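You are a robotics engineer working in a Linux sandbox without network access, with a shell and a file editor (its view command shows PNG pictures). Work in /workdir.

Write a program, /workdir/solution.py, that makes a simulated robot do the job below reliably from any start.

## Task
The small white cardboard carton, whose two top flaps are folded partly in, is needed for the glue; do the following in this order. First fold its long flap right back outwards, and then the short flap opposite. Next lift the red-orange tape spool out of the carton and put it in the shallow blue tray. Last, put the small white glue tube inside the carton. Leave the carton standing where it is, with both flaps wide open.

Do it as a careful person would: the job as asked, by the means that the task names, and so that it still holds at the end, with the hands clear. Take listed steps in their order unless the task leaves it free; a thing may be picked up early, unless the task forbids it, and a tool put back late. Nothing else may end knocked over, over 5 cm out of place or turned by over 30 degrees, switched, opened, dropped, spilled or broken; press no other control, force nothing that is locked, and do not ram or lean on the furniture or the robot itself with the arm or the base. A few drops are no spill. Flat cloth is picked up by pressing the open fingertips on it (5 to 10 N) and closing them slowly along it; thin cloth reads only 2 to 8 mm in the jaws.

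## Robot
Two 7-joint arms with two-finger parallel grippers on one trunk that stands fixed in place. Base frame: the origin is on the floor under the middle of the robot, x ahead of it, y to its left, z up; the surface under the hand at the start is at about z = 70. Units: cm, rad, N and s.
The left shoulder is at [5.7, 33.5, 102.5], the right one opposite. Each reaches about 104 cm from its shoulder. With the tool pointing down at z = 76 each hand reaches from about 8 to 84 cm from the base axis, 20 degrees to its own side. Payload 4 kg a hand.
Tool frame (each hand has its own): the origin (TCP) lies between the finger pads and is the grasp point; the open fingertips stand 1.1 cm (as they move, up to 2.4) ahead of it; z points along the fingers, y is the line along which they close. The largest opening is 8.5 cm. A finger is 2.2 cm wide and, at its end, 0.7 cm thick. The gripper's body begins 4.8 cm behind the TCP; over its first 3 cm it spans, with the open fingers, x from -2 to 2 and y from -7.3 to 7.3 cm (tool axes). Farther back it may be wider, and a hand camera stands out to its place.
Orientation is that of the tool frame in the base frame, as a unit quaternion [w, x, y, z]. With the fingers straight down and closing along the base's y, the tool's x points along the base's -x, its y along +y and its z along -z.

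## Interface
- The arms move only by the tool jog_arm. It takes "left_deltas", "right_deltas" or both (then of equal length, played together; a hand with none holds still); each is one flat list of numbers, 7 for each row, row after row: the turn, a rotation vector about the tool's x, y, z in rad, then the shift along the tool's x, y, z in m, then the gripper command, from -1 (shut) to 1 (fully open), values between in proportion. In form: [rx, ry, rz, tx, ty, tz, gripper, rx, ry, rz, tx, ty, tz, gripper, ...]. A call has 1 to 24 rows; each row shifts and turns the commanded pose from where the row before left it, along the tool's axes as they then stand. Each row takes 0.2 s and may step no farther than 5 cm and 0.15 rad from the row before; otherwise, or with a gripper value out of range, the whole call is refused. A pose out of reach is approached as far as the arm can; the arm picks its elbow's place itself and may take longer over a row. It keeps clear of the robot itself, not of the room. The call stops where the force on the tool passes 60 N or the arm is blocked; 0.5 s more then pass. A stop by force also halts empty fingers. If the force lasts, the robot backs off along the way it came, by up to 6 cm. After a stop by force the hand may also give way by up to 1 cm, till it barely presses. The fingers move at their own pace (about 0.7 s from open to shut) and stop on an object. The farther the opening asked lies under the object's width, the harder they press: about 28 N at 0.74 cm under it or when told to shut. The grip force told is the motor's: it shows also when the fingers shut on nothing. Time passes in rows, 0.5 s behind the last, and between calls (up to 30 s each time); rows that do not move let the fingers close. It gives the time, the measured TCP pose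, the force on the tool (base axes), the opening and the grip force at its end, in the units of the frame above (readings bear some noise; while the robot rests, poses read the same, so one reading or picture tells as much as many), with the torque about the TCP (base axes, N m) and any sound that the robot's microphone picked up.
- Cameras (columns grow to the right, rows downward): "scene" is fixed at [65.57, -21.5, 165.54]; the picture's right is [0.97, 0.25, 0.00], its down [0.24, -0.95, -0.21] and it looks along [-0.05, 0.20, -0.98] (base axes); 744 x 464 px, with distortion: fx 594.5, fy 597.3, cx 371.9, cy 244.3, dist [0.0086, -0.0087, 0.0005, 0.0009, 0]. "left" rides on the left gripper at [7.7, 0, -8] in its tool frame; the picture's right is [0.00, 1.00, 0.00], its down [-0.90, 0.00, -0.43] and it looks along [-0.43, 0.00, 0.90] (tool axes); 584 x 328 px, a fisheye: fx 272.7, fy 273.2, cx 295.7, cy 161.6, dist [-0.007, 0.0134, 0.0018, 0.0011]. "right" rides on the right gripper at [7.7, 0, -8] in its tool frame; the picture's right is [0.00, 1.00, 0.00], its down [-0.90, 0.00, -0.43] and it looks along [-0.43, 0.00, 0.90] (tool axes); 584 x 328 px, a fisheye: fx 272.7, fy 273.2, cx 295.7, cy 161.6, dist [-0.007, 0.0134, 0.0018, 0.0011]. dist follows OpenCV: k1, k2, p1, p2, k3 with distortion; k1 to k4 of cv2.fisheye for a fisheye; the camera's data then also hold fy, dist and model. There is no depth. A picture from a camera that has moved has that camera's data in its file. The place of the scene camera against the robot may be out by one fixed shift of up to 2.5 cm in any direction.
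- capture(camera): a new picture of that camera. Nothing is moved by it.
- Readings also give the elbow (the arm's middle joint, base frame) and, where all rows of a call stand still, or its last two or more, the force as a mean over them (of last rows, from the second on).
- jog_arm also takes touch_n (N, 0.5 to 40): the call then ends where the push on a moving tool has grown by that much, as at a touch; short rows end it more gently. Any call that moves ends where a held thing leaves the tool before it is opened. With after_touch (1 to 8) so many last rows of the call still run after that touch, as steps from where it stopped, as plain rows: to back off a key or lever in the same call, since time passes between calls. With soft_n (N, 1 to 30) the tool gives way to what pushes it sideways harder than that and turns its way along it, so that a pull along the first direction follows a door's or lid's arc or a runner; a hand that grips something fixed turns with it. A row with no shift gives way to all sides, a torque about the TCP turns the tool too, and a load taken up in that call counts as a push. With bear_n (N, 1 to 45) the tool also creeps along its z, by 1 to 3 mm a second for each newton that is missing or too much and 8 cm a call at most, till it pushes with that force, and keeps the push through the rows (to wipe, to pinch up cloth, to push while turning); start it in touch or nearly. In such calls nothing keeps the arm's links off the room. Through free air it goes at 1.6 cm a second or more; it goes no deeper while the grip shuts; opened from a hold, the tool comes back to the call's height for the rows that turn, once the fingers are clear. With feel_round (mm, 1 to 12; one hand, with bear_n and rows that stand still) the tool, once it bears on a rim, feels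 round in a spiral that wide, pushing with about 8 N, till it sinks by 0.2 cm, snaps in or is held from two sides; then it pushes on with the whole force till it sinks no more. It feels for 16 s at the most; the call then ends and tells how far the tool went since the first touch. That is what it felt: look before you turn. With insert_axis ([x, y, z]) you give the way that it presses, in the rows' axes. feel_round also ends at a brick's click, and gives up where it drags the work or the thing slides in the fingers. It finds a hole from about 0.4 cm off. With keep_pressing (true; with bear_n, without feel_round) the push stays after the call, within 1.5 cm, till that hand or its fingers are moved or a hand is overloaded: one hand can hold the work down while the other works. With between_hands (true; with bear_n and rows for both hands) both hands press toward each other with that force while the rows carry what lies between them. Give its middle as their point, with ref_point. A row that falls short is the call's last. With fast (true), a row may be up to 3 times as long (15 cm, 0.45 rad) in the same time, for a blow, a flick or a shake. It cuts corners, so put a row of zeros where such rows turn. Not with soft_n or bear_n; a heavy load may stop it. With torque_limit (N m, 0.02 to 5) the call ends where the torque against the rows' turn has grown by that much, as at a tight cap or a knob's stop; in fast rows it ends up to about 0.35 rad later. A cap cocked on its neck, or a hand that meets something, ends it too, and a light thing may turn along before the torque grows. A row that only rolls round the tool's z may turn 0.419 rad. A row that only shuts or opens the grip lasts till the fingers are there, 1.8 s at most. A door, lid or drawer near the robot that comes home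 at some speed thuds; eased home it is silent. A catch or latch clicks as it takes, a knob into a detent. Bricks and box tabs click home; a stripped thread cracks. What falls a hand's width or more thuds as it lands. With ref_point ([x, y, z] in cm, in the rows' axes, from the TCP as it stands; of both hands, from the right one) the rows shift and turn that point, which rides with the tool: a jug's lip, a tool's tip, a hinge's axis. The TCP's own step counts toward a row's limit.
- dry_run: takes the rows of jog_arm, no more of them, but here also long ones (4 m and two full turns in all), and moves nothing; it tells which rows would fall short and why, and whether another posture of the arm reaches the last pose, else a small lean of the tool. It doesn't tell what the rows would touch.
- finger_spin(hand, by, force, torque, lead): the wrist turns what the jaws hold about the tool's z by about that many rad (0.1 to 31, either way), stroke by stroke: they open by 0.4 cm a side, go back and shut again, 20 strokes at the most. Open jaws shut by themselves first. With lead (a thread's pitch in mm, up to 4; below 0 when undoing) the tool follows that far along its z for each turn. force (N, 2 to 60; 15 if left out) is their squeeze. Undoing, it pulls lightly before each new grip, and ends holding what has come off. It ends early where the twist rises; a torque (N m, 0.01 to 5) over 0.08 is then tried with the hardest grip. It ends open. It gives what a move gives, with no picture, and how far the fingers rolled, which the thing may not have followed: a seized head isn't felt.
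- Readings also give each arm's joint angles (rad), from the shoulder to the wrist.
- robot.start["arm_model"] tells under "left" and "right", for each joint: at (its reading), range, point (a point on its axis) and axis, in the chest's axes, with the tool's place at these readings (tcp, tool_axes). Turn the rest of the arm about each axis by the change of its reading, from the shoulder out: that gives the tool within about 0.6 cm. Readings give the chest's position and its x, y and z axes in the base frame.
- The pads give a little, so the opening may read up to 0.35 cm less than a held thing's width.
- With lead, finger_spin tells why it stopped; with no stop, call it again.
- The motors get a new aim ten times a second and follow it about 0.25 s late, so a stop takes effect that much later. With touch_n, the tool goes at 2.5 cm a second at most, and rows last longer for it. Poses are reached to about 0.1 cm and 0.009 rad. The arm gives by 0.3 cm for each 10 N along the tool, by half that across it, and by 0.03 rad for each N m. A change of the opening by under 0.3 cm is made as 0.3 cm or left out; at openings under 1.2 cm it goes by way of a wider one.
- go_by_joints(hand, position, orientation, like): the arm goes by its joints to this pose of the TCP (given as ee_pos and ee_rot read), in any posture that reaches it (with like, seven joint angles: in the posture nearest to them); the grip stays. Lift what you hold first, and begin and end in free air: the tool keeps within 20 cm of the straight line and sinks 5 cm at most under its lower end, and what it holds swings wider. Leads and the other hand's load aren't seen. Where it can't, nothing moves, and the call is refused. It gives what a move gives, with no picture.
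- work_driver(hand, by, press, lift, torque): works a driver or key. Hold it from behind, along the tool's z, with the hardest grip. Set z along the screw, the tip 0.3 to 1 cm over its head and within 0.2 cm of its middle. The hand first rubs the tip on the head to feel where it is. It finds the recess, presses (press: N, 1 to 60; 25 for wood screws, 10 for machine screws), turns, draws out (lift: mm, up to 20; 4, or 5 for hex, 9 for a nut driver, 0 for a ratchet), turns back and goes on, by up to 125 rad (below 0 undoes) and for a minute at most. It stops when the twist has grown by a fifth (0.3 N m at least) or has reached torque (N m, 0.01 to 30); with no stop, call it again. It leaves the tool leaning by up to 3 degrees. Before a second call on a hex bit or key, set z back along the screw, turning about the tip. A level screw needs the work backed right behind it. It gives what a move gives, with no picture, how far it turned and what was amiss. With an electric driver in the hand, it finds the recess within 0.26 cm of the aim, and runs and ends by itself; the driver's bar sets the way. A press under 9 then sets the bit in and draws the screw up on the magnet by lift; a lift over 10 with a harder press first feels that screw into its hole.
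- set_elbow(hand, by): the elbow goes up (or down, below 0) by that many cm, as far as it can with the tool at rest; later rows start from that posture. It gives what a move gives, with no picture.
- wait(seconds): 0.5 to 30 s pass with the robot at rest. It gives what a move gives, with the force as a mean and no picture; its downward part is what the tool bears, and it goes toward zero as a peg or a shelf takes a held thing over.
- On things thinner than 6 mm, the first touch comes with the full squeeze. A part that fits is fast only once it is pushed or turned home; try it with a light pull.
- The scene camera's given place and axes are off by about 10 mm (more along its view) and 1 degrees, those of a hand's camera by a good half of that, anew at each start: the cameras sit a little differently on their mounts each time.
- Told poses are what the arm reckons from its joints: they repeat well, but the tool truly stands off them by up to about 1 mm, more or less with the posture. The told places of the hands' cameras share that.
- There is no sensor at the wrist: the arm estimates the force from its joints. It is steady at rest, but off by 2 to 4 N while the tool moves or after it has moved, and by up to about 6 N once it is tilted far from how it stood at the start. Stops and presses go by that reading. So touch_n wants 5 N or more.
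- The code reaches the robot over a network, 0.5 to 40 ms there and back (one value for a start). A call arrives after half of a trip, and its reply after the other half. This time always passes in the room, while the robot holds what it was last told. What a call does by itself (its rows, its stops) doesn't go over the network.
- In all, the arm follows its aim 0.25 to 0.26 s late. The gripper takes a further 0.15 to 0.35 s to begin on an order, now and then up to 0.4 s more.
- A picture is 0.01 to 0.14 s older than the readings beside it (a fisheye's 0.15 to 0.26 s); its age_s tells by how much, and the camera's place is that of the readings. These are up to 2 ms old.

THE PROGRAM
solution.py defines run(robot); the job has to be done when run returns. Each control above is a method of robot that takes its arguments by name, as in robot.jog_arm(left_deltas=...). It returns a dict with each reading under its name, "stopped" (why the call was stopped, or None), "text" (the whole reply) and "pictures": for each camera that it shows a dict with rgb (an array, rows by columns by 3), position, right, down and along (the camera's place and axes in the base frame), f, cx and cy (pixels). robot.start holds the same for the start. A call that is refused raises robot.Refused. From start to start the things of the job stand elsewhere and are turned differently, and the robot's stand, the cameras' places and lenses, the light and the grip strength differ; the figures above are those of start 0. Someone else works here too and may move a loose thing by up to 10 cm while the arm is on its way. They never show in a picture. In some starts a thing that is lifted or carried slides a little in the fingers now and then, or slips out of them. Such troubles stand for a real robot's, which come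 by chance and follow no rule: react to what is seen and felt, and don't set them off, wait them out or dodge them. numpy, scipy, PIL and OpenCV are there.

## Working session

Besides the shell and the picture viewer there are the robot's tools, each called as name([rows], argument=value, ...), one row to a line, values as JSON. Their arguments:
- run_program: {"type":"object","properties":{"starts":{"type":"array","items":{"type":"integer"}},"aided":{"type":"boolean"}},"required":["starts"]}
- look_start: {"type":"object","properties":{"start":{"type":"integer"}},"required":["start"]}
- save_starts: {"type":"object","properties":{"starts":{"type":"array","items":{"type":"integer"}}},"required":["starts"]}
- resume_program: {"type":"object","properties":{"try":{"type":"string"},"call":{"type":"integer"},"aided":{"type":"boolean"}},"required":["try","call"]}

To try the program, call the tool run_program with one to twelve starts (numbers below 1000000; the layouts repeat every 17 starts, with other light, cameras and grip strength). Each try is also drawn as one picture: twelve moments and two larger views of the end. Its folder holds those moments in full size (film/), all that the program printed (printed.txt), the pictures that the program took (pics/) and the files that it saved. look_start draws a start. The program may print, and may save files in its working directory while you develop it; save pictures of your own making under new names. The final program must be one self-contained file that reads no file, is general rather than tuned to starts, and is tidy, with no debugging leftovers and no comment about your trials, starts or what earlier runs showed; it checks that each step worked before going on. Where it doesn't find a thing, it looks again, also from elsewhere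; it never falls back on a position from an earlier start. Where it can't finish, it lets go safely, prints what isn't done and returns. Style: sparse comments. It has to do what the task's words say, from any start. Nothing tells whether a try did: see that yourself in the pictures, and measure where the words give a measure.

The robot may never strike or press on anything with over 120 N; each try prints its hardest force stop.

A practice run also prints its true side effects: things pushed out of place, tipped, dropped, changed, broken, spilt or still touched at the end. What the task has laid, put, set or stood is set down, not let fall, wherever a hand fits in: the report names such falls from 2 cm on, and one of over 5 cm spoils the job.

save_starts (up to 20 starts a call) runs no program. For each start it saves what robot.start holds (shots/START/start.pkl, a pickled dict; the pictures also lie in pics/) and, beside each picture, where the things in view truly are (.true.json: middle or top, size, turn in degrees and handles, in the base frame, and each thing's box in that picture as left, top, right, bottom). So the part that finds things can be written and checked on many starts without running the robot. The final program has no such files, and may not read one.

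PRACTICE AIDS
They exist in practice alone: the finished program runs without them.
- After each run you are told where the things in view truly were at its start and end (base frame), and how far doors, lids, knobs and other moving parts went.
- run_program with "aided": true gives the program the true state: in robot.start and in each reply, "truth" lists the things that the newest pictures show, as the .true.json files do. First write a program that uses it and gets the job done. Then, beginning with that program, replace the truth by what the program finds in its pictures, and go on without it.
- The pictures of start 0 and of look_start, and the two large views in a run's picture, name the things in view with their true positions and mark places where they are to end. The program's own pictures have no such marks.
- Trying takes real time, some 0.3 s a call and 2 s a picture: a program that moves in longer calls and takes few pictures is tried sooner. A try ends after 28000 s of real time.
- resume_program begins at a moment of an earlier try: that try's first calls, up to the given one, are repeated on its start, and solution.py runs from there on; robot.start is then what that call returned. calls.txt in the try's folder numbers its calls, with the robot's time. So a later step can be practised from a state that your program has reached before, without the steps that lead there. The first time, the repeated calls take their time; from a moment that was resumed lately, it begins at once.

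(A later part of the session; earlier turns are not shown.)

run_program(starts=[9,12,13,14,16,7,17], aided=true)

```text
start 9: the program ran to its end; ended at 226 s after 164 calls; force stops 0; side effects: none; picture: runs/054_start9/film.png
truly, at the start (base frame, cm): white box lid middle [68.0, -4.3, 76.8], turned to 125.0 degrees (shut 175.0, open 0.0); white box flap middle [68.0, -6.4, 75.9], turned to -125.0 degrees (shut -170.0, open 0.0); orange tape spool middle [68.0, -5.0, 71.4], turned -90.0 degrees; board tray top [52.5, -31.1, 70.2], turned 122.0 degrees; white glue tube middle [49.8, 25.6, 70.5], turned -15.0 degrees; white card box middle [68.0, -5.0, 72.1], turned 0.0 degrees; blue board tray middle [52.5, -31.1, 71.2], turned 122.0 degrees; empty red can middle [76.6, 40.4, 76.8], turned -132.0 degrees
truly, at the end (base frame, cm): white box lid middle [68.1, 0.6, 74.2], turned to 1.8 degrees (shut 175.0, open 0.0); white box flap middle [68.0, -9.6, 74.2], turned to -2.3 degrees (shut -170.0, open 0.0); orange tape spool middle [52.1, -31.9, 71.5], turned -105.0 degrees; board tray top [52.5, -31.1, 70.2], turned 122.0 degrees; white glue tube middle [49.8, 25.6, 70.5], turned -15.0 degrees; white card box middle [68.1, -5.1, 72.1], turned 0.0 degrees; blue board tray middle [52.5, -31.1, 71.2], turned 122.0 degrees; grey scrap tray middle [51.3, -70.2, 71.2], turned -90.0 degrees; empty red can middle [76.6, 40.4, 76.8], turned -132.0 degrees; steel alcohol dish middle [63.2, -65.2, 71.6], turned -90.0 degrees
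truly, parts that move: white box lid turns from 175 (shut) to 0 (open) degrees: 125 at the start, 1.8 to 125 on the way, 1.8 at the end; white box flap turns from -170 (shut) to 0 (open) degrees: -125 at the start, -125 to -2.3 on the way, -2.3 at the end
Stopped: harness end. Not done: putting the glue tube in the carton; checking that both flaps are still wide open.

start 12: the program ran to its end; ended at 225 s after 162 calls; force stops 0; side effects: none; picture: runs/054_start12/film.png
truly, at the start (base frame, cm): white box lid middle [73.0, -4.3, 76.8], turned to 125.0 degrees (shut 175.0, open 0.0); white box flap middle [73.0, -6.4, 75.9], turned to -125.0 degrees (shut -170.0, open 0.0); orange tape spool middle [73.0, -5.0, 71.4], turned -90.0 degrees; board tray top [61.7, -48.3, 70.2], turned -71.0 degrees; white glue tube middle [67.4, 7.0, 70.5], turned 15.0 degrees; white card box middle [73.0, -5.0, 72.1], turned 0.0 degrees; blue board tray middle [61.7, -48.3, 71.2], turned -71.0 degrees; empty red can middle [81.6, 40.4, 76.8], turned -132.0 degrees
truly, at the end (base frame, cm): white box lid middle [72.9, 0.6, 74.3], turned to 3.3 degrees (shut 175.0, open 0.0); white box flap middle [73.0, -9.6, 74.3], turned to -3.5 degrees (shut -170.0, open 0.0); orange tape spool middle [61.2, -49.4, 71.5], turned -88.0 degrees; board tray top [61.7, -48.3, 70.2], turned -71.0 degrees; white glue tube middle [67.4, 7.0, 70.5], turned 15.0 degrees; white card box middle [73.0, -5.0, 72.1], turned 0.0 degrees; blue board tray middle [61.7, -48.3, 71.2], turned -71.0 degrees; grey scrap tray middle [56.3, -70.2, 71.2], turned -90.0 degrees; steel alcohol dish middle [68.2, -65.2, 71.6], turned -90.0 degrees
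truly, parts that move: white box lid turns from 175 (shut) to 0 (open) degrees: 125 at the start, 3.3 to 125 on the way, 3.3 at the end; white box flap turns from -170 (shut) to 0 (open) degrees: -125 at the start, -125 to -3.5 on the way, -3.5 at the end; pliers handle turns from 0 (shut) to 38 (open) degrees: 0 at the start, 0 to 0 on the way, 0 at the end
Stopped: harness end. Not done: putting the glue tube in the carton; checking that both flaps are still wide open.

start 13: the program ran to its end; ended at 231 s after 154 calls; force stops 0; side effects: none; picture: runs/054_start13/film.png
truly, at the start (base frame, cm): white box lid middle [78.0, 5.7, 76.8], turned to 125.0 degrees (shut 175.0, open 0.0); white box flap middle [78.0, 3.6, 75.9], turned to -125.0 degrees (shut -170.0, open 0.0); orange tape spool middle [78.0, 5.0, 71.4], turned -90.0 degrees; board tray top [77.5, -15.7, 70.2], turned 97.0 degrees; white glue tube middle [69.5, 22.2, 70.5], turned -62.0 degrees; white card box middle [78.0, 5.0, 72.1], turned 0.0 degrees; blue board tray middle [77.5, -15.7, 71.2], turned 97.0 degrees
truly, at the end (base frame, cm): white box lid middle [78.1, 10.7, 74.3], turned to 2.7 degrees (shut 175.0, open 0.0); white box flap middle [78.1, 0.5, 74.2], turned to -1.8 degrees (shut -170.0, open 0.0); orange tape spool middle [77.4, -16.0, 71.5], turned -17.0 degrees; board tray top [77.5, -15.7, 70.2], turned 97.0 degrees; white glue tube middle [69.5, 22.2, 70.5], turned -62.0 degrees; white card box middle [78.1, 5.1, 72.1], turned 0.0 degrees; grey scrap tray middle [61.3, -60.2, 71.2], turned -90.0 degrees; steel alcohol dish middle [73.2, -55.2, 71.6], turned -90.0 degrees
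truly, parts that move: white box lid turns from 175 (shut) to 0 (open) degrees: 125 at the start, 2.7 to 125 on the way, 2.7 at the end; white box flap turns from -170 (shut) to 0 (open) degrees: -125 at the start, -125 to -1.8 on the way, -1.8 at the end; pliers handle turns from 0 (shut) to 38 (open) degrees: 0 at the start, 0 to 0 on the way, 0 at the end; foil tape tail turns from 0 (shut) to 100 (open) degrees: -0.2 at the start, -0.2 to -0.2 on the way, -0.2 at the end; foil tape tail turns from 0 (shut) to 100 (open) degrees: 0.2 at the start, 0.2 to 0.2 on the way, 0.2 at the end; curved tweezers arm turns from 0 (shut) to 4 (open) degrees: -0 at the start, -0 to -0 on the way, -0 at the end; foil tape tail turns from 0 (shut) to 100 (open) degrees: -0.2 at the start, -0.2 to -0.2 on the way, -0.2 at the end
Stopped: harness end. Not done: putting the glue tube in the carton; checking that both flaps are still wide open.

start 14: the program ran to its end; ended at 214 s after 147 calls; force stops 0; side effects: none; picture: runs/054_start14/film.png
truly, at the start (base frame, cm): white box lid middle [73.0, -4.3, 76.8], turned to 125.0 degrees (shut 175.0, open 0.0); white box flap middle [73.0, -6.4, 75.9], turned to -125.0 degrees (shut -170.0, open 0.0); orange tape spool middle [73.0, -5.0, 71.4], turned -90.0 degrees; board tray top [59.9, -42.7, 70.2], turned -48.0 degrees; white glue tube middle [57.9, 20.5, 70.5], turned -38.0 degrees; white card box middle [73.0, -5.0, 72.1], turned 0.0 degrees; blue board tray middle [59.9, -42.7, 71.2], turned -48.0 degrees; empty red can middle [81.6, 40.4, 76.8], turned -132.0 degrees
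truly, at the end (base frame, cm): white box lid middle [73.0, 0.6, 74.4], turned to 3.9 degrees (shut 175.0, open 0.0); white box flap middle [73.0, -9.5, 74.2], turned to -2.3 degrees (shut -170.0, open 0.0); orange tape spool middle [58.8, -43.9, 71.5], turned -151.0 degrees; board tray top [59.9, -42.6, 70.2], turned -48.0 degrees; white glue tube middle [57.9, 20.5, 70.5], turned -38.0 degrees; white card box middle [73.0, -5.0, 72.1], turned 0.0 degrees; blue board tray middle [59.9, -42.6, 71.2], turned -48.0 degrees; grey scrap tray middle [56.3, -70.2, 71.2], turned -90.0 degrees; steel alcohol dish middle [68.2, -65.2, 71.6], turned -90.0 degrees
truly, parts that move: white box lid turns from 175 (shut) to 0 (open) degrees: 125 at the start, 3.9 to 125 on the way, 3.9 at the end; white box flap turns from -170 (shut) to 0 (open) degrees: -125 at the start, -125 to -2.3 on the way, -2.3 at the end; pliers handle turns from 0 (shut) to 38 (open) degrees: 0 at the start, 0 to 0 on the way, 0 at the end; foil tape tail turns from 0 (shut) to 100 (open) degrees: -0.2 at the start, -0.2 to -0.2 on the way, -0.2 at the end; foil tape tail turns from 0 (shut) to 100 (open) degrees: -0.2 at the start, -0.2 to -0.2 on the way, -0.2 at the end; foil tape tail turns from 0 (shut) to 100 (open) degrees: 0.2 at the start, 0.2 to 0.2 on the way, 0.2 at the end; curved tweezers arm turns from 0 (shut) to 4 (open) degrees: -0 at the start, -0 to -0 on the way, -0 at the end
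Stopped: harness end. Not done: putting the glue tube in the carton; checking that both flaps are still wide open.

start 16: the program ran to its end; ended at 224 s after 152 calls; force stops 0; side effects: none; picture: runs/054_start16/film.png
truly, at the start (base frame, cm): white box lid middle [68.0, -4.3, 76.8], turned to 125.0 degrees (shut 175.0, open 0.0); white box flap middle [68.0, -6.4, 75.9], turned to -125.0 degrees (shut -170.0, open 0.0); orange tape spool middle [68.0, -5.0, 71.4], turned -90.0 degrees; board tray top [52.7, -38.1, 70.2], turned -142.0 degrees; white glue tube middle [54.8, 36.7, 70.5], turned 91.0 degrees; white card box middle [68.0, -5.0, 72.1], turned 0.0 degrees; blue board tray middle [52.7, -38.1, 71.2], turned -142.0 degrees; empty red can middle [76.6, 40.4, 76.8], turned -132.0 degrees
truly, at the end (base frame, cm): white box lid middle [67.9, 0.6, 74.2], turned to 1.1 degrees (shut 175.0, open 0.0); white box flap middle [68.0, -9.5, 74.2], turned to -1.1 degrees (shut -170.0, open 0.0); orange tape spool middle [52.1, -39.9, 71.5], turned -112.0 degrees; board tray top [52.7, -38.1, 70.2], turned -142.0 degrees; white glue tube middle [54.8, 36.7, 70.5], turned 91.0 degrees; white card box middle [67.9, -5.0, 72.1], turned 0.0 degrees; blue board tray middle [52.7, -38.1, 71.2], turned -142.0 degrees; grey scrap tray middle [51.3, -70.2, 71.2], turned -90.0 degrees; empty red can middle [76.6, 40.4, 76.8], turned -132.0 degrees; steel alcohol dish middle [63.2, -65.2, 71.6], turned -90.0 degrees
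truly, parts that move: white box lid turns from 175 (shut) to 0 (open) degrees: 125 at the start, 1.1 to 125 on the way, 1.1 at the end; white box flap turns from -170 (shut) to 0 (open) degrees: -125 at the start, -125 to -1.1 on the way, -1.1 at the end; pliers handle turns from 0 (shut) to 38 (open) degrees: 0 at the start, 0 to 0 on the way, 0 at the end
Stopped: harness end. Not done: putting the glue tube in the carton; checking that both flaps are still wide open.

start 7: the program ran to its end; ended at 215 s after 150 calls; force stops 0; side effects: none; picture: runs/054_start7/film.png
truly, at the start (base frame, cm): white box lid middle [73.0, 5.7, 76.8], turned to 125.0 degrees (shut 175.0, open 0.0); white box flap middle [73.0, 3.6, 75.9], turned to -125.0 degrees (shut -170.0, open 0.0); orange tape spool middle [73.0, 5.0, 71.4], turned -90.0 degrees; board tray top [65.6, -12.0, 70.2], turned 95.0 degrees; white glue tube middle [66.1, 6.1, 70.5], turned 74.0 degrees; white card box middle [73.0, 5.0, 72.1], turned 0.0 degrees; blue board tray middle [65.6, -12.0, 71.2], turned 95.0 degrees; empty red can middle [81.6, 50.4, 76.8], turned -132.0 degrees
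truly, at the end (base frame, cm): white box lid middle [73.0, 10.7, 74.3], turned to 3.1 degrees (shut 175.0, open 0.0); white box flap middle [73.1, 0.5, 74.3], turned to -3.3 degrees (shut -170.0, open 0.0); orange tape spool middle [65.5, -13.7, 71.5], turned 162.0 degrees; board tray top [65.6, -12.0, 70.2], turned 95.0 degrees; white glue tube middle [66.1, 6.1, 70.5], turned 74.0 degrees; white card box middle [73.1, 5.0, 72.1], turned 0.0 degrees; grey scrap tray middle [56.3, -60.2, 71.2], turned -90.0 degrees; steel alcohol dish middle [68.2, -55.2, 71.6], turned -90.0 degrees; sponge middle [68.0, -65.8, 71.6]; blue phone cover middle [57.5, -74.5, 71.1], turned 0.0 degrees
truly, parts that move: white box lid turns from 175 (shut) to 0 (open) degrees: 125 at the start, 3.1 to 125 on the way, 3.1 at the end; white box flap turns from -170 (shut) to 0 (open) degrees: -125 at the start, -125 to -3.3 on the way, -3.3 at the end; pliers handle turns from 0 (shut) to 38 (open) degrees: 0 at the start, 0 to 0 on the way, 0 at the end
Stopped: harness end. Not done: putting the glue tube in the carton; checking that both flaps are still wide open.

start 17: the program ran to its end; ended at 311 s after 227 calls; force stops 0; side effects: none; picture: runs/054_start17/film.png
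truly, at the start (base frame, cm): white box lid middle [73.0, -4.3, 76.8], turned to 125.0 degrees (shut 175.0, open 0.0); white box flap middle [73.0, -6.4, 75.9], turned to -125.0 degrees (shut -170.0, open 0.0); orange tape spool middle [73.0, -5.0, 71.4], turned -90.0 degrees; board tray top [71.9, -19.3, 70.2], turned 15.0 degrees; white glue tube middle [66.3, 31.3, 70.5], turned -103.0 degrees; white card box middle [73.0, -5.0, 72.1], turned 0.0 degrees
truly, at the end (base frame, cm): white box lid middle [73.1, 0.6, 74.1], turned to -0.0 degrees (shut 175.0, open 0.0); white box flap middle [73.0, -9.6, 74.2], turned to -2.3 degrees (shut -170.0, open 0.0); orange tape spool middle [71.8, -19.6, 71.5], turned -105.0 degrees; board tray top [71.9, -19.3, 70.2], turned 15.0 degrees; white glue tube middle [66.3, 31.3, 70.5], turned -103.0 degrees; white card box middle [73.0, -5.1, 72.1], turned 0.0 degrees; grey scrap tray middle [56.3, -70.2, 71.2], turned -90.0 degrees; steel alcohol dish middle [68.2, -65.2, 71.6], turned -90.0 degrees
truly, parts that move: white box lid turns from 175 (shut) to 0 (open) degrees: 125 at the start, -0 to 125 on the way, -0 at the end; white box flap turns from -170 (shut) to 0 (open) degrees: -125 at the start, -125 to -2.3 on the way, -2.3 at the end; pliers handle turns from 0 (shut) to 38 (open) degrees: 0 at the start, 0 to 0 on the way, 0 at the end; foil tape tail turns from 0 (shut) to 100 (open) degrees: -0.2 at the start, -0.2 to -0.2 on the way, -0.2 at the end; foil tape tail turns from 0 (shut) to 100 (open) degrees: -0.2 at the start, -0.2 to -0.2 on the way, -0.2 at the end; foil tape tail turns from 0 (shut) to 100 (open) degrees: 0.2 at the start, 0.2 to 0.2 on the way, 0.2 at the end; curved tweezers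 arm turns from 0 (shut) to 4 (open) degrees: -0 at the start, -0 to -0 on the way, -0 at the end
Stopped: harness end. Not done: putting the glue tube in the carton; checking that both flaps are still wide open.
```

```bash
cd /workdir && cat mk.sh && ./mk.sh final && wc -l solution.py src/*.py && awk 'length>120' solution.py | head; for f in runs/054_*/face.txt; do echo $f; cat $f; done
```

```text
#!/bin/sh
cd /workdir
if [ "$1" = final ]; then cat src/*.py > solution.py; else cat src/*.py dev/wrap.py "$@" > solution.py; fi
python3 -c "exec(open('solution.py').read())" && wc -l solution.py
1322 solution.py
  1322 solution.py
   127 src/10_geom.py
   147 src/20_view.py
   188 src/30_things.py
   144 src/40_find.py
   151 src/50_hand.py
    89 src/55_plans.py
   476 src/60_job.py
  2644 total
runs/054_start12/face.txt
0.38@0 0.02@nan 0.05@nan 0.04@nan 0.37@0 END 0 looks 30
runs/054_start13/face.txt
0.31@0 0.02@180 0.03@180 0.02@180 0.36@0 END 0 looks 26
runs/054_start14/face.txt
0.45@0 0.03@180 0.06@180 0.04@180 0.45@0 END 0 looks 26
runs/054_start16/face.txt
0.56@0 0.01@180 0.03@180 0.03@180 0.55@0 END 0 looks 27
runs/054_start17/face.txt
0.14@0 0.02@180 0.02@180 0.03@180 0.02@180 0.04@180 0.03@180 0.02@180 0.02@180 0.03@180 0.14@0 END 0 looks 40
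runs/054_start7/face.txt
0.29@0 0.03@180 0.02@180 0.05@180 0.31@0 END 0 looks 26
runs/054_start9/face.txt
0.33@0 0.03@180 0.03@180 0.03@180 0.38@0 END 0 looks 30
```

```bash
cd /workdir && cat src/10_geom.py src/20_view.py src/30_things.py
```

```text
"""Open the carton's flaps, move the tape spool to the blue tray, lay the glue tube in the carton.

Lengths are in cm and angles in rad. Things are found with the hand cameras, whose
mounts are first calibrated on the fingers that they see.
"""
from copy import copy
from dataclasses import dataclass, field, replace
from functools import cached_property, partial
from itertools import chain

import cv2
import numpy as np
from scipy import ndimage
from scipy.spatial.transform import Rotation

rad = np.radians
X, Y, UP = np.eye(3)
DOWN = np.diag([-1., 1., -1.])
TABLE = 70.0
AREA = (35, 100), (-70, 70)

SHOULDER = {'left': np.array([6., 33., 102.5]), 'right': np.array([6., -33., 102.5])}
HAND_LENGTH = 30.95
STRETCH = 73.3
WIDE = 8.5
CRUISE = 18.0
POSTS = (72, 22), (72, -22), (60, 2), (80, -2), (56, 45), (56, -45), (76, 42), (76, -42)
FINGER_EDGES = [((-1.1, 0.05, -3.4), (-1.1, 0.05, -0.7), 27), ((-0.6, 0.047, 0), (0.6, 0.047, 0), 15),
                ((1.0, 0.1, -0.185), (1.0, 0.52, -0.18), 14), ((0.7, 1.393, -1.3), (0.7, 1.393, -3.1), 18),
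                ((1.3, 2.35, -4.66), (1.3, 2.65, -4.66), 10), ((1.3, 3.084, -5.2), (1.3, 2.962, -6.2), 12)]

BOX_L, BOX_W, BOX_H = 7.64, 5.1, 4.15
FLAP_NAME, FLAP_SIDE, FLAP_LENGTH = ('long flap', 'short flap'), (1, -1), (6.25, 4.02)
FLAP_TAPER = 0.03, 0.43
FOLDED_IN, FOLDED_OUT, WIDE_OPEN = rad(125), rad(4), rad(16)
MOUTH = 3.62, 2.39, 4.12
SPOOL_R, HOLE_R, SPOOL_H, FLANGE = 2.25, 1.2, 2.6, 0.27
LEANING, ON_EDGE = rad(14), rad(62)
TRAY_L, TRAY_W, TRAY_H = 19.0, 13.0, 2.4
TUBE_L, TUBE_W = 6.2, 1.2
TUBE_STATIONS = -3.1, -2.2, -1., 1.5, 1.7, 2.2, 2.3, 3.1
TUBE_RADII = (0.7, 0.62, 0.61, 0.6, 0.33, 0.33, 0.19, 0.12), (0.08, 0.33, 0.54, 0.6, 0.33, 0.33, 0.19, 0.12)
CAN_H = 14.0
CARRY, CARRY_LOW = BOX_H + 1.25, TRAY_H + 1.4
STRAY, SHADE = 14.0, 10.0
GAIN = {'white': 1.3, 'light': 4., 'orange': 3., 'warm': 3., 'red': 3.}


class Failed(Exception):
    pass


def wrap(a):
    return (a + np.pi) % (2 * np.pi) - np.pi


def unit(v):
    return v / np.linalg.norm(v, axis=-1, keepdims=True)


def turn(v):
    return Rotation.from_rotvec(v).as_matrix()


def heading(a):
    return np.array([np.cos(a), np.sin(a), 0.])


def azimuth(v):
    return np.arctan2(v[1], v[0])


def flat(v):
    return np.array([v[0], v[1], 0.])


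def at_height(p, h):
    return np.array([p[0], p[1], TABLE + h])


def tool(yaw, lean=(0, 0, 0)):
    return turn(lean) @ turn(yaw * UP) @ DOWN


def yaw_and_lean(R):
    axis = np.cross(-UP, R[:, 2])
    s = np.linalg.norm(axis)
    lean = axis / s * np.arctan2(s, -R[2, 2]) if s > 1e-9 else np.zeros(3)
    return azimuth((turn(-lean) @ R @ DOWN)[:, 0]), lean


def lean_sine(R):
    return np.hypot(*R[:2, 2])


def apart(p, q):
    return np.linalg.norm((p - q)[..., :2], axis=-1)


def tip_ahead(opening):
    """How far the fingertips stand ahead of the TCP."""
    return np.sqrt(5.75 ** 2 - (opening / 2 - 0.65) ** 2) - 3.37


def lattice(*axes):
    return np.stack(np.meshgrid(*axes, indexing='ij'), -1)


def along_edge(a, b, count, margin=0.3):
    """Rows of (point, direction) on a straight edge."""
    a, b = np.asarray(a, float), np.asarray(b, float)
    length = np.linalg.norm(b - a)
    s = np.linspace(margin, length - margin, count)[:, None]
    d = (b - a) / length
    return np.hstack([a + s * d, 0 * s + d])


def finger_parts(opening):
    """Corner points of the convex parts of both fingers, in the tool frame."""
    h, t = opening / 2, tip_ahead(opening)
    knee = np.array([6.2, -8.7]) if opening > 7 else np.array([5.6, -7.0])
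    outlines = [(1.1, [(h, t), (h + .65, t), (h, t - 3.8), (h + .65, t - 3.8)]),
                (0.7, [(h + .6, t - .6), (h + 1.35, t - .7), (h + 1.35, t - 4), (h + .6, t - 4)]),
                (1.4, [(h, t - 4), (h + 1.3, t - 3.8), (h + 3.0, t - 4.5), knee + (1.2, 0),
                       (0.7, -8), (max(h - 1.8, 0), t - 6)])]
    return [np.array([(x, s * y, z) for y, z in outline for x in (-half, half)])
            for half, outline in outlines for s in (1, -1)]


class View:
    """A hand camera's picture, with the tool pose at which it was taken."""

    def __init__(self, picture, tcp, R, opening, held=None):
        self.tcp, self.R, self.opening, self.held = tcp, R, opening, held
        self.focal = np.array([picture['f'], picture.get('fy', picture['f'])])
        self.centre = np.array([picture['cx'], picture['cy']])
        self.dist = np.asarray(picture['dist'], float)[:4]
        axes = np.array([picture[k] for k in ('right', 'down', 'along')], float).T
        self.told = np.r_[R.T @ (picture['position'] - tcp), Rotation.from_matrix(R.T @ axes).as_rotvec()]
        self.mount = self.told

        rgb = cv2.GaussianBlur(np.asarray(picture['rgb'], np.float32), (0, 0), 0.7) + 2
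        grey, coolness = rgb.mean(2), rgb[..., 2] / rgb[..., 0]
        self.lens = ndimage.binary_erosion(cv2.blur(grey, (5, 5)) > 6, iterations=4)
        bright = grey > np.median(grey[self.lens])
        table = bright & (coolness < 1.13 * np.percentile(coolness[bright], 20))
        r, g, b = np.moveaxis(rgb / np.median(rgb[table], 0), -1, 0)
        self.light = (r + g + b) / 3
        self.blue = (b > 1.65 * r) & (g > 1.15 * r)
        white = np.where(self.blue, 0, cv2.GaussianBlur(b - r, (0, 0), 0.7).clip(-0.2, 0.5) / 0.1)
        fringe = ndimage.binary_dilation(self.blue, iterations=4)
        self.white = np.where(fringe, ndimage.grey_opening(white, size=6), white)
        self.red, self.warm, self.orange = r, np.maximum(r - g, 0), np.maximum(r - 1.25 * g, 0)
        self.pale = np.where(fringe, 0, np.log(np.minimum(r, b)))

    @property
    def eye(self):
        return self.tcp + self.R @ self.mount[:3]

    def from_tool(self, points, mount=None):
        mount = self.mount if mount is None else mount
        c = (points - mount[:3]) @ turn(mount[3:])
        r = np.hypot(c[..., 0], c[..., 1]) + 1e-12
        t = np.arctan2(r, c[..., 2])
        bent = t * np.polyval([*self.dist[::-1], 1], np.minimum(t, 1.4) ** 2)
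        return c[..., :2] * (bent / r)[..., None] * self.focal + self.centre

    def project(self, points):
        return self.from_tool((points - self.tcp) @ self.R)

    def cover(self, tool_points):
        pairs = (tool_points[:, None] + tool_points[None]).reshape(-1, 3) / 2
        hull = cv2.convexHull(np.clip(self.from_tool(pairs), -2000, 2000).astype(np.int32))
        return cv2.fillConvexPoly(np.zeros(self.light.shape, np.uint8), hull, 1) > 0

    def unhidden(self, parts):
        hidden = ndimage.binary_dilation(np.any([self.cover(p) for p in parts], 0), iterations=4)
        return (self.lens & ~hidden).astype(np.float32)

    @cached_property
    def clear(self):
        """Where neither the gripper nor its load hides the room."""
        return self.unhidden(finger_parts(self.opening) + ([] if self.held is None else [self.held]))

    def without(self, faces):
        """The same view, with these faces in the room counted as hiding it."""
        view = copy(self)
        view.clear = self.clear * self.unhidden([(face - self.tcp) @ self.R for face in faces])
        return view

    def in_shade(self):
        """The same view, with narrow bright things counted as white: in shade they lose their tint."""
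        view, size = copy(self), int(2.2 * self.focal[0] / (self.eye[2] - TABLE))
        view.white = np.maximum(5 * ndimage.white_tophat(self.pale, size) - 0.45, 0)
        return view

    def from_above(self, image, height, cell):
        """The image laid out on a level plane over the table, zero where it isn't seen."""
        grid = lattice(np.arange(*AREA[0], cell), np.arange(*AREA[1], cell), [TABLE + height])[:, :, 0]
        return grid, sample(image * self.clear, self.project(grid))


def sample(image, uv):
    return ndimage.map_coordinates(image.astype(np.float32, copy=False), [uv[..., 1], uv[..., 0]], order=1)


def pixels_and_normals(project, edges):
    uv = project(edges[..., :3])
    t = unit(project(edges[..., :3] + 0.02 * edges[..., 3:]) - uv + 1e-9)
    return uv, np.stack([-t[..., 1], t[..., 0]], -1)


def nearest_rise(image, uv, normal, span):
    """The strongest rise near each pixel along its normal: how far off, and how high."""
    s = np.arange(-span - 3, span + 3.01, 0.5)
    profile = sample(image, uv[:, None] + s[:, None] * normal[:, None])
    slope = np.maximum(8 * ndimage.gaussian_filter1d(profile, 1.4, axis=1, order=1), 0)
    peak = (slope >= np.roll(slope, 1, 1)) & (slope >= np.roll(slope, -1, 1)) & (abs(s) <= span)
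    k = np.argmax(peak * np.sqrt(slope) * np.exp(-0.5 * (s / span) ** 2), 1).clip(1, len(s) - 2)
    a, b, c = (slope[np.arange(len(k)), k + d] for d in (-1, 0, 1))
    return s[k] + 0.25 * np.clip((a - c) / np.minimum(a - 2 * b + c, -1e-9), -1, 1), b * peak.any(1)


def refine(model, guess, sigma, spans):
    """Fit parameters with a zero-mean prior, so that the model's edges lie on rises in the pictures.

    model(params) lists (image, pixels, normals, weights).
    """
    params, free = np.array(guess, float), np.flatnonzero(sigma)
    stiff = np.asarray(sigma, float)[free] ** -2

    def pixels(p):
        return np.vstack([part[1] for part in model(p)])
    for span in spans:
        parts = model(params)
        uv, normal, seen = (np.concatenate([part[k] for part in parts]) for k in (1, 2, 3))
        miss, height = np.hstack([nearest_rise(*part[:3], span) for part in parts])
        weight = seen * np.minimum(height, 1) ** 2
        J = np.stack([np.sum((pixels(params + 1e-3 * e) - uv) * normal, 1) for e in np.eye(len(params))[free]], 1) * 1e3
        step = np.zeros(len(free))
        for _ in range(8):
            w = weight / (1 + ((miss - J @ step) / (0.25 * span)) ** 2)
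            step = np.linalg.solve(J.T * w @ J + np.diag(stiff), J.T * w @ miss - stiff * params[free])
        params[free] += step
    return params


def finger_edges(opening):
    """Outline edges of the open fingers, directed so that their normals point out of them."""
    h, t = opening / 2, tip_ahead(opening)
    edges = []
    for side in (1, -1):
        for a, b, count in FINGER_EDGES:
            a, b = ([x, side * (h + y), t + z] for x, y, z in ((b, a) if side > 0 else (a, b)))
            edges.append(along_edge(a, b, count, 0))
    return np.vstack(edges)


def calibrate(views):
    """The camera's place on the tool that puts the fingers where the pictures show them."""
    told = views[0].told
    pairs = [(v, finger_edges(v.opening)) for v in views]
    shifts = lattice(*[np.arange(-1.65, 1.66, 0.15)] * 3).reshape(-1, 3)
    score = 0
    for v, edges in pairs[-2:]:
        uv, normal = pixels_and_normals(lambda p: v.from_tool(p - shifts[:, None], told), edges[None, ::3])
        dim = np.log(cv2.GaussianBlur(v.light, (0, 0), 1.5).clip(0.15, 0.8))
        score += (sample(dim, uv + 3 * normal) - sample(dim, uv - 3 * normal)).clip(-0.7, 0.7).mean(1)

    def model(change):
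        return [(v.light / 0.25, *pixels_and_normals(lambda p: v.from_tool(p, told + change), e), np.ones(len(e)))
                for v, e in pairs]
    guess = np.r_[shifts[np.argmax(score)], 0, 0, 0]
    return told + refine(model, guess, [0.5] * 3 + [0.008] * 3, (7, 4, 2.5, 2, 2))


@dataclass
class Thing:
    """A pose; p is the middle of a spool or tube, and of the underside of a carton or tray."""
    p: np.ndarray
    R: np.ndarray
    flaps: np.ndarray = field(default_factory=lambda: np.zeros(2))
    match: float = 0.

    @property
    def axis(self):
        return self.R[:, 0]

    @property
    def across(self):
        return self.R[:, 1]

    @property
    def yaw(self):
        return azimuth(self.axis)

    @property
    def tilt(self):
        return np.arccos(min(abs(self.R[2, 2]), 1))

    @property
    def upside_down(self):
        return self.R[2, 2] < -np.cos(LEANING)

    def world(self, points):
        return self.p + np.asarray(points) @ self.R.T

    def local(self, points):
        return (points - self.p) @ self.R

    def turned_over(self):
        return replace(self, R=self.R @ turn(np.pi * X))

    def nudged(self, d):
        return Thing(self.world(d[:3]), self.R @ turn(d[3:6]), self.flaps + d[6:])


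def flap_direction(k, angle):
    return np.array([0, FLAP_SIDE[k] * np.cos(angle), np.sin(angle)])


def rectangle(half_x, half_y, z):
    return np.array([(half_x, half_y, z), (-half_x, half_y, z), (-half_x, -half_y, z), (half_x, -half_y, z)])


def carton_faces(carton):
    """The corners of the floor, the four walls and the two flaps."""
    low, high = (rectangle(BOX_L / 2, BOX_W / 2, z) for z in (0, BOX_H))
    faces = [low] + [[low[k - 1], low[k], high[k], high[k - 1]] for k in range(4)]
    for k in (0, 1):
        a, b = high[2 * k:2 * k + 2]
        reach, taper = FLAP_LENGTH[k] * flap_direction(k, carton.flaps[k]), FLAP_TAPER[k] * unit(b - a)
        faces.append([a, b, b + reach - taper, a + reach + taper])
    return np.array(faces)


def first_hit(faces, eye, points):
    """Where the rays from the eye through the points first meet a face, as a share of the way."""
    corners, rays = faces - eye, points - eye
    sides = np.einsum('nk,fck->nfc', rays, np.cross(corners, np.roll(corners, -1, 1)))
    normal = np.cross(faces[:, 1] - faces[:, 0], faces[:, 3] - faces[:, 0])
    t = np.sum(corners[:, 0] * normal, 1) / (rays @ normal.T + 1e-9)
    return np.where((t > 0) & (np.all(sides >= 0, 2) | np.all(sides <= 0, 2)), t, np.inf).min(1)


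def border(corners, count=12):
    return np.vstack([along_edge(a, b, count) for a, b in zip(corners, np.roll(corners, -1, 0))])


def carton_outline(carton, eye):
    """(channel, edges, seen) for the silhouette and for the inner rim."""
    faces = carton_faces(carton)
    edges = np.vstack([border(face) for face in faces[1:]])
    points = edges[:, :3]
    side = 0.2 * unit(np.cross(points - eye, edges[:, 3:]))
    inward = 1. * np.isfinite(first_hit(faces, eye, points + side)) - np.isfinite(first_hit(faces, eye, points - side))
    edges[:, 3:] *= inward[:, None]
    rim = border(rectangle(*MOUTH))
    open_above = np.all([first_hit(faces, eye, rim[:, :3] * scale) > 0.995 for scale in (1, (0.85, 0.8, 1))], 0)
    return [('white', edges, (inward != 0) & (first_hit(faces, eye, points) > 0.99)), ('light', rim, open_above)]


def circle(radius, z, sense):
    out = np.array([heading(a) for a in np.arange(0, 2 * np.pi, np.pi / 18)])
    return np.hstack([radius * out + z * UP, sense * np.cross(out, UP)])


def spool_outline(spool, eye):
    """The upper flange of a spool that lies flat, which glare may turn pale; the spool's z is its axis."""
    rims = {'warm': circle(SPOOL_R, SPOOL_H / 2, 1), 'red': circle(HOLE_R, SPOOL_H / 2, -1)}
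    return [(channel, edges, np.ones(len(edges), bool)) for channel, edges in rims.items()]


def tilted_spool_outline(spool, eye):
    """The upper parts of both flanges."""
    rims = circle(SPOOL_R, 0, 1)[:, :3]
    front, edges, seen = unit(rims) @ eye > SPOOL_R + 0.3 * abs(eye[2]), [], []
    back = unit(rims) @ eye < SPOOL_R
    for end in (1, -1):
        faced = end * eye[2] > SPOOL_H / 2
        edges.append(circle(SPOOL_R, end * SPOOL_H / 2, end if faced else -end))
        edges.append(circle(SPOOL_R, end * (SPOOL_H / 2 - FLANGE), end))
        seen += [back if faced else front, front]
    edges = np.vstack(edges)
    return [('orange', edges, np.hstack(seen) & (spool.world(edges[:, :3])[:, 2] > spool.p[2] + 0.4))]


def tube_outline(tube, eye, roll):
    """The tube's x runs from the crimp to the nozzle; roll is the crimp's turn out of the level."""
    side, crimp = unit(np.cross(X, -eye)), np.array([0, np.cos(roll), np.sin(roll)])
    facing = crimp @ side
    x = np.r_[np.linspace(-2.8, 1.2, 9), 1.8, 2.0, 2.35, 2.5, 2.65, 2.8, 2.95]
    wide, thin = (np.interp(x, TUBE_STATIONS, radii) for radii in TUBE_RADII)
    spine, out = np.outer(x, X), np.outer(np.hypot(wide * facing, thin * np.sqrt(1.001 - facing ** 2)), side)
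    edges = [np.hstack([spine + s * out, 0 * spine + s * X]) for s in (1, -1)]
    edges += [along_edge(x * X + (y + 0.04) * side, x * X + (y - 0.04) * side, count, 0)
              for x, y, count in ((3.12, 0, 4), (1.57, 0.46, 2), (1.57, -0.46, 2))]
    half = np.copysign(0.5, facing) * crimp
    edges = np.vstack(edges + [along_edge(-3.17 * X - half, -3.17 * X + half, 6, 0)])
    return [('white', edges, (edges[:, 0] > -3) | (abs(facing) > 0.5))]


def seen_edges(view, thing, outline):
    parts = []
    for channel, edges, visible in outline(thing, thing.local(view.eye)):
        uv, normal = pixels_and_normals(lambda p: view.project(thing.world(p)), edges)
        parts.append((getattr(view, channel) * GAIN[channel], uv, normal, visible * (sample(view.clear, uv) > 0.9)))
    return parts


def agreement(view, thing, outline, in_sight=0.66):
    """The share of the outline that the picture shows, where at least this much should be in sight."""
    matched = seen = 0
    for image, uv, normal, weight in seen_edges(view, thing, outline):
        miss, height = nearest_rise(image, uv, normal, 3)
        matched += np.sum(weight * (abs(miss) < 1.6) * np.clip(2 * height - 0.4, 0, 1))
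        seen += weight.sum()
    visible = sum(part[2].sum() for part in outline(thing, thing.local(view.eye)))
    return matched / max(seen, in_sight * visible, 1)


def fit(views, thing, outline, sigma, spans=(8, 5, 3, 2, 2)):
    """sigma: how far the thing may be off along and about its own axes, and at its two flaps."""
    def model(d):
        return [part for v in views for part in seen_edges(v, thing.nudged(d), outline)]
    thing = thing.nudged(refine(model, np.zeros(8), sigma, spans))
    return replace(thing, match=np.mean([agreement(v, thing, outline) for v in views]))


def best_shift(view, thing, outline, reach, cell):
    """The level shift at which the outline's first part best parts inside from outside, and its score."""
    channel, edges, seen = outline(thing, thing.local(view.eye))[0]
    shifts = lattice(*[np.arange(-reach, reach + 0.01, cell)] * 2, [0]).reshape(-1, 3)
    edges = edges[seen][::1 + seen.sum() // 60]
    normal = pixels_and_normals(lambda p: view.project(thing.world(p)), edges)[1]
    uv = view.project(thing.world(edges[:, :3]) + shifts[:, None])
    gap = 0.8 * cell * view.focal[0] / np.linalg.norm(view.eye - thing.p) * normal
    image = getattr(view, channel)
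    rise = (sample(image, uv + gap) - sample(image, uv - gap)).clip(-1, 1.5) * sample(view.clear, uv)
    score = rise.mean(1)
    return score.max(), replace(thing, p=thing.p + shifts[np.argmax(score)])


def rectangles(grid, image, length, width, margin, count, pool, near, within):
    """The places and turns at which a rectangle stands out most from what is beside it."""
    cell = grid[1, 0, 0] - grid[0, 0, 0]
    n = int((np.hypot(length, width) / 2 + 2 * margin) / cell) + 1
    offsets = lattice(*[np.arange(-n, n + 1) * cell] * 2, [0])[:, :, 0]
    yaws, scores = rad(np.arange(0, 180, 7.5)), []
    for yaw in yaws:
        u, v = offsets @ heading(yaw), offsets @ heading(yaw + np.pi / 2)
        along, across = abs(u) < length / 2, abs(v) < width / 2
        zones = [along & across] + [inside & (abs(s * w - half - 0.7 * margin) < margin / 2) for s in (1, -1)
                                    for w, half, inside in ((u, length / 2, across), (v, width / 2, along))]
        means = [cv2.filter2D(image, -1, np.float32(z / z.sum()), borderType=cv2.BORDER_CONSTANT) for z in zones]
        scores.append(means[0] - pool(means[1:], 0))
    best, found = np.where(apart(grid, near) < within, np.max(scores, 0), -np.inf), []
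    for _ in range(count):
        i, j = np.unravel_index(np.argmax(best), best.shape)
        found.append(Thing(grid[i, j], turn(yaws[np.argmax([s[i, j] for s in scores])] * UP), match=best[i, j]))
        best[apart(grid, grid[i, j]) < 0.7 * length] = -np.inf
    return found
```

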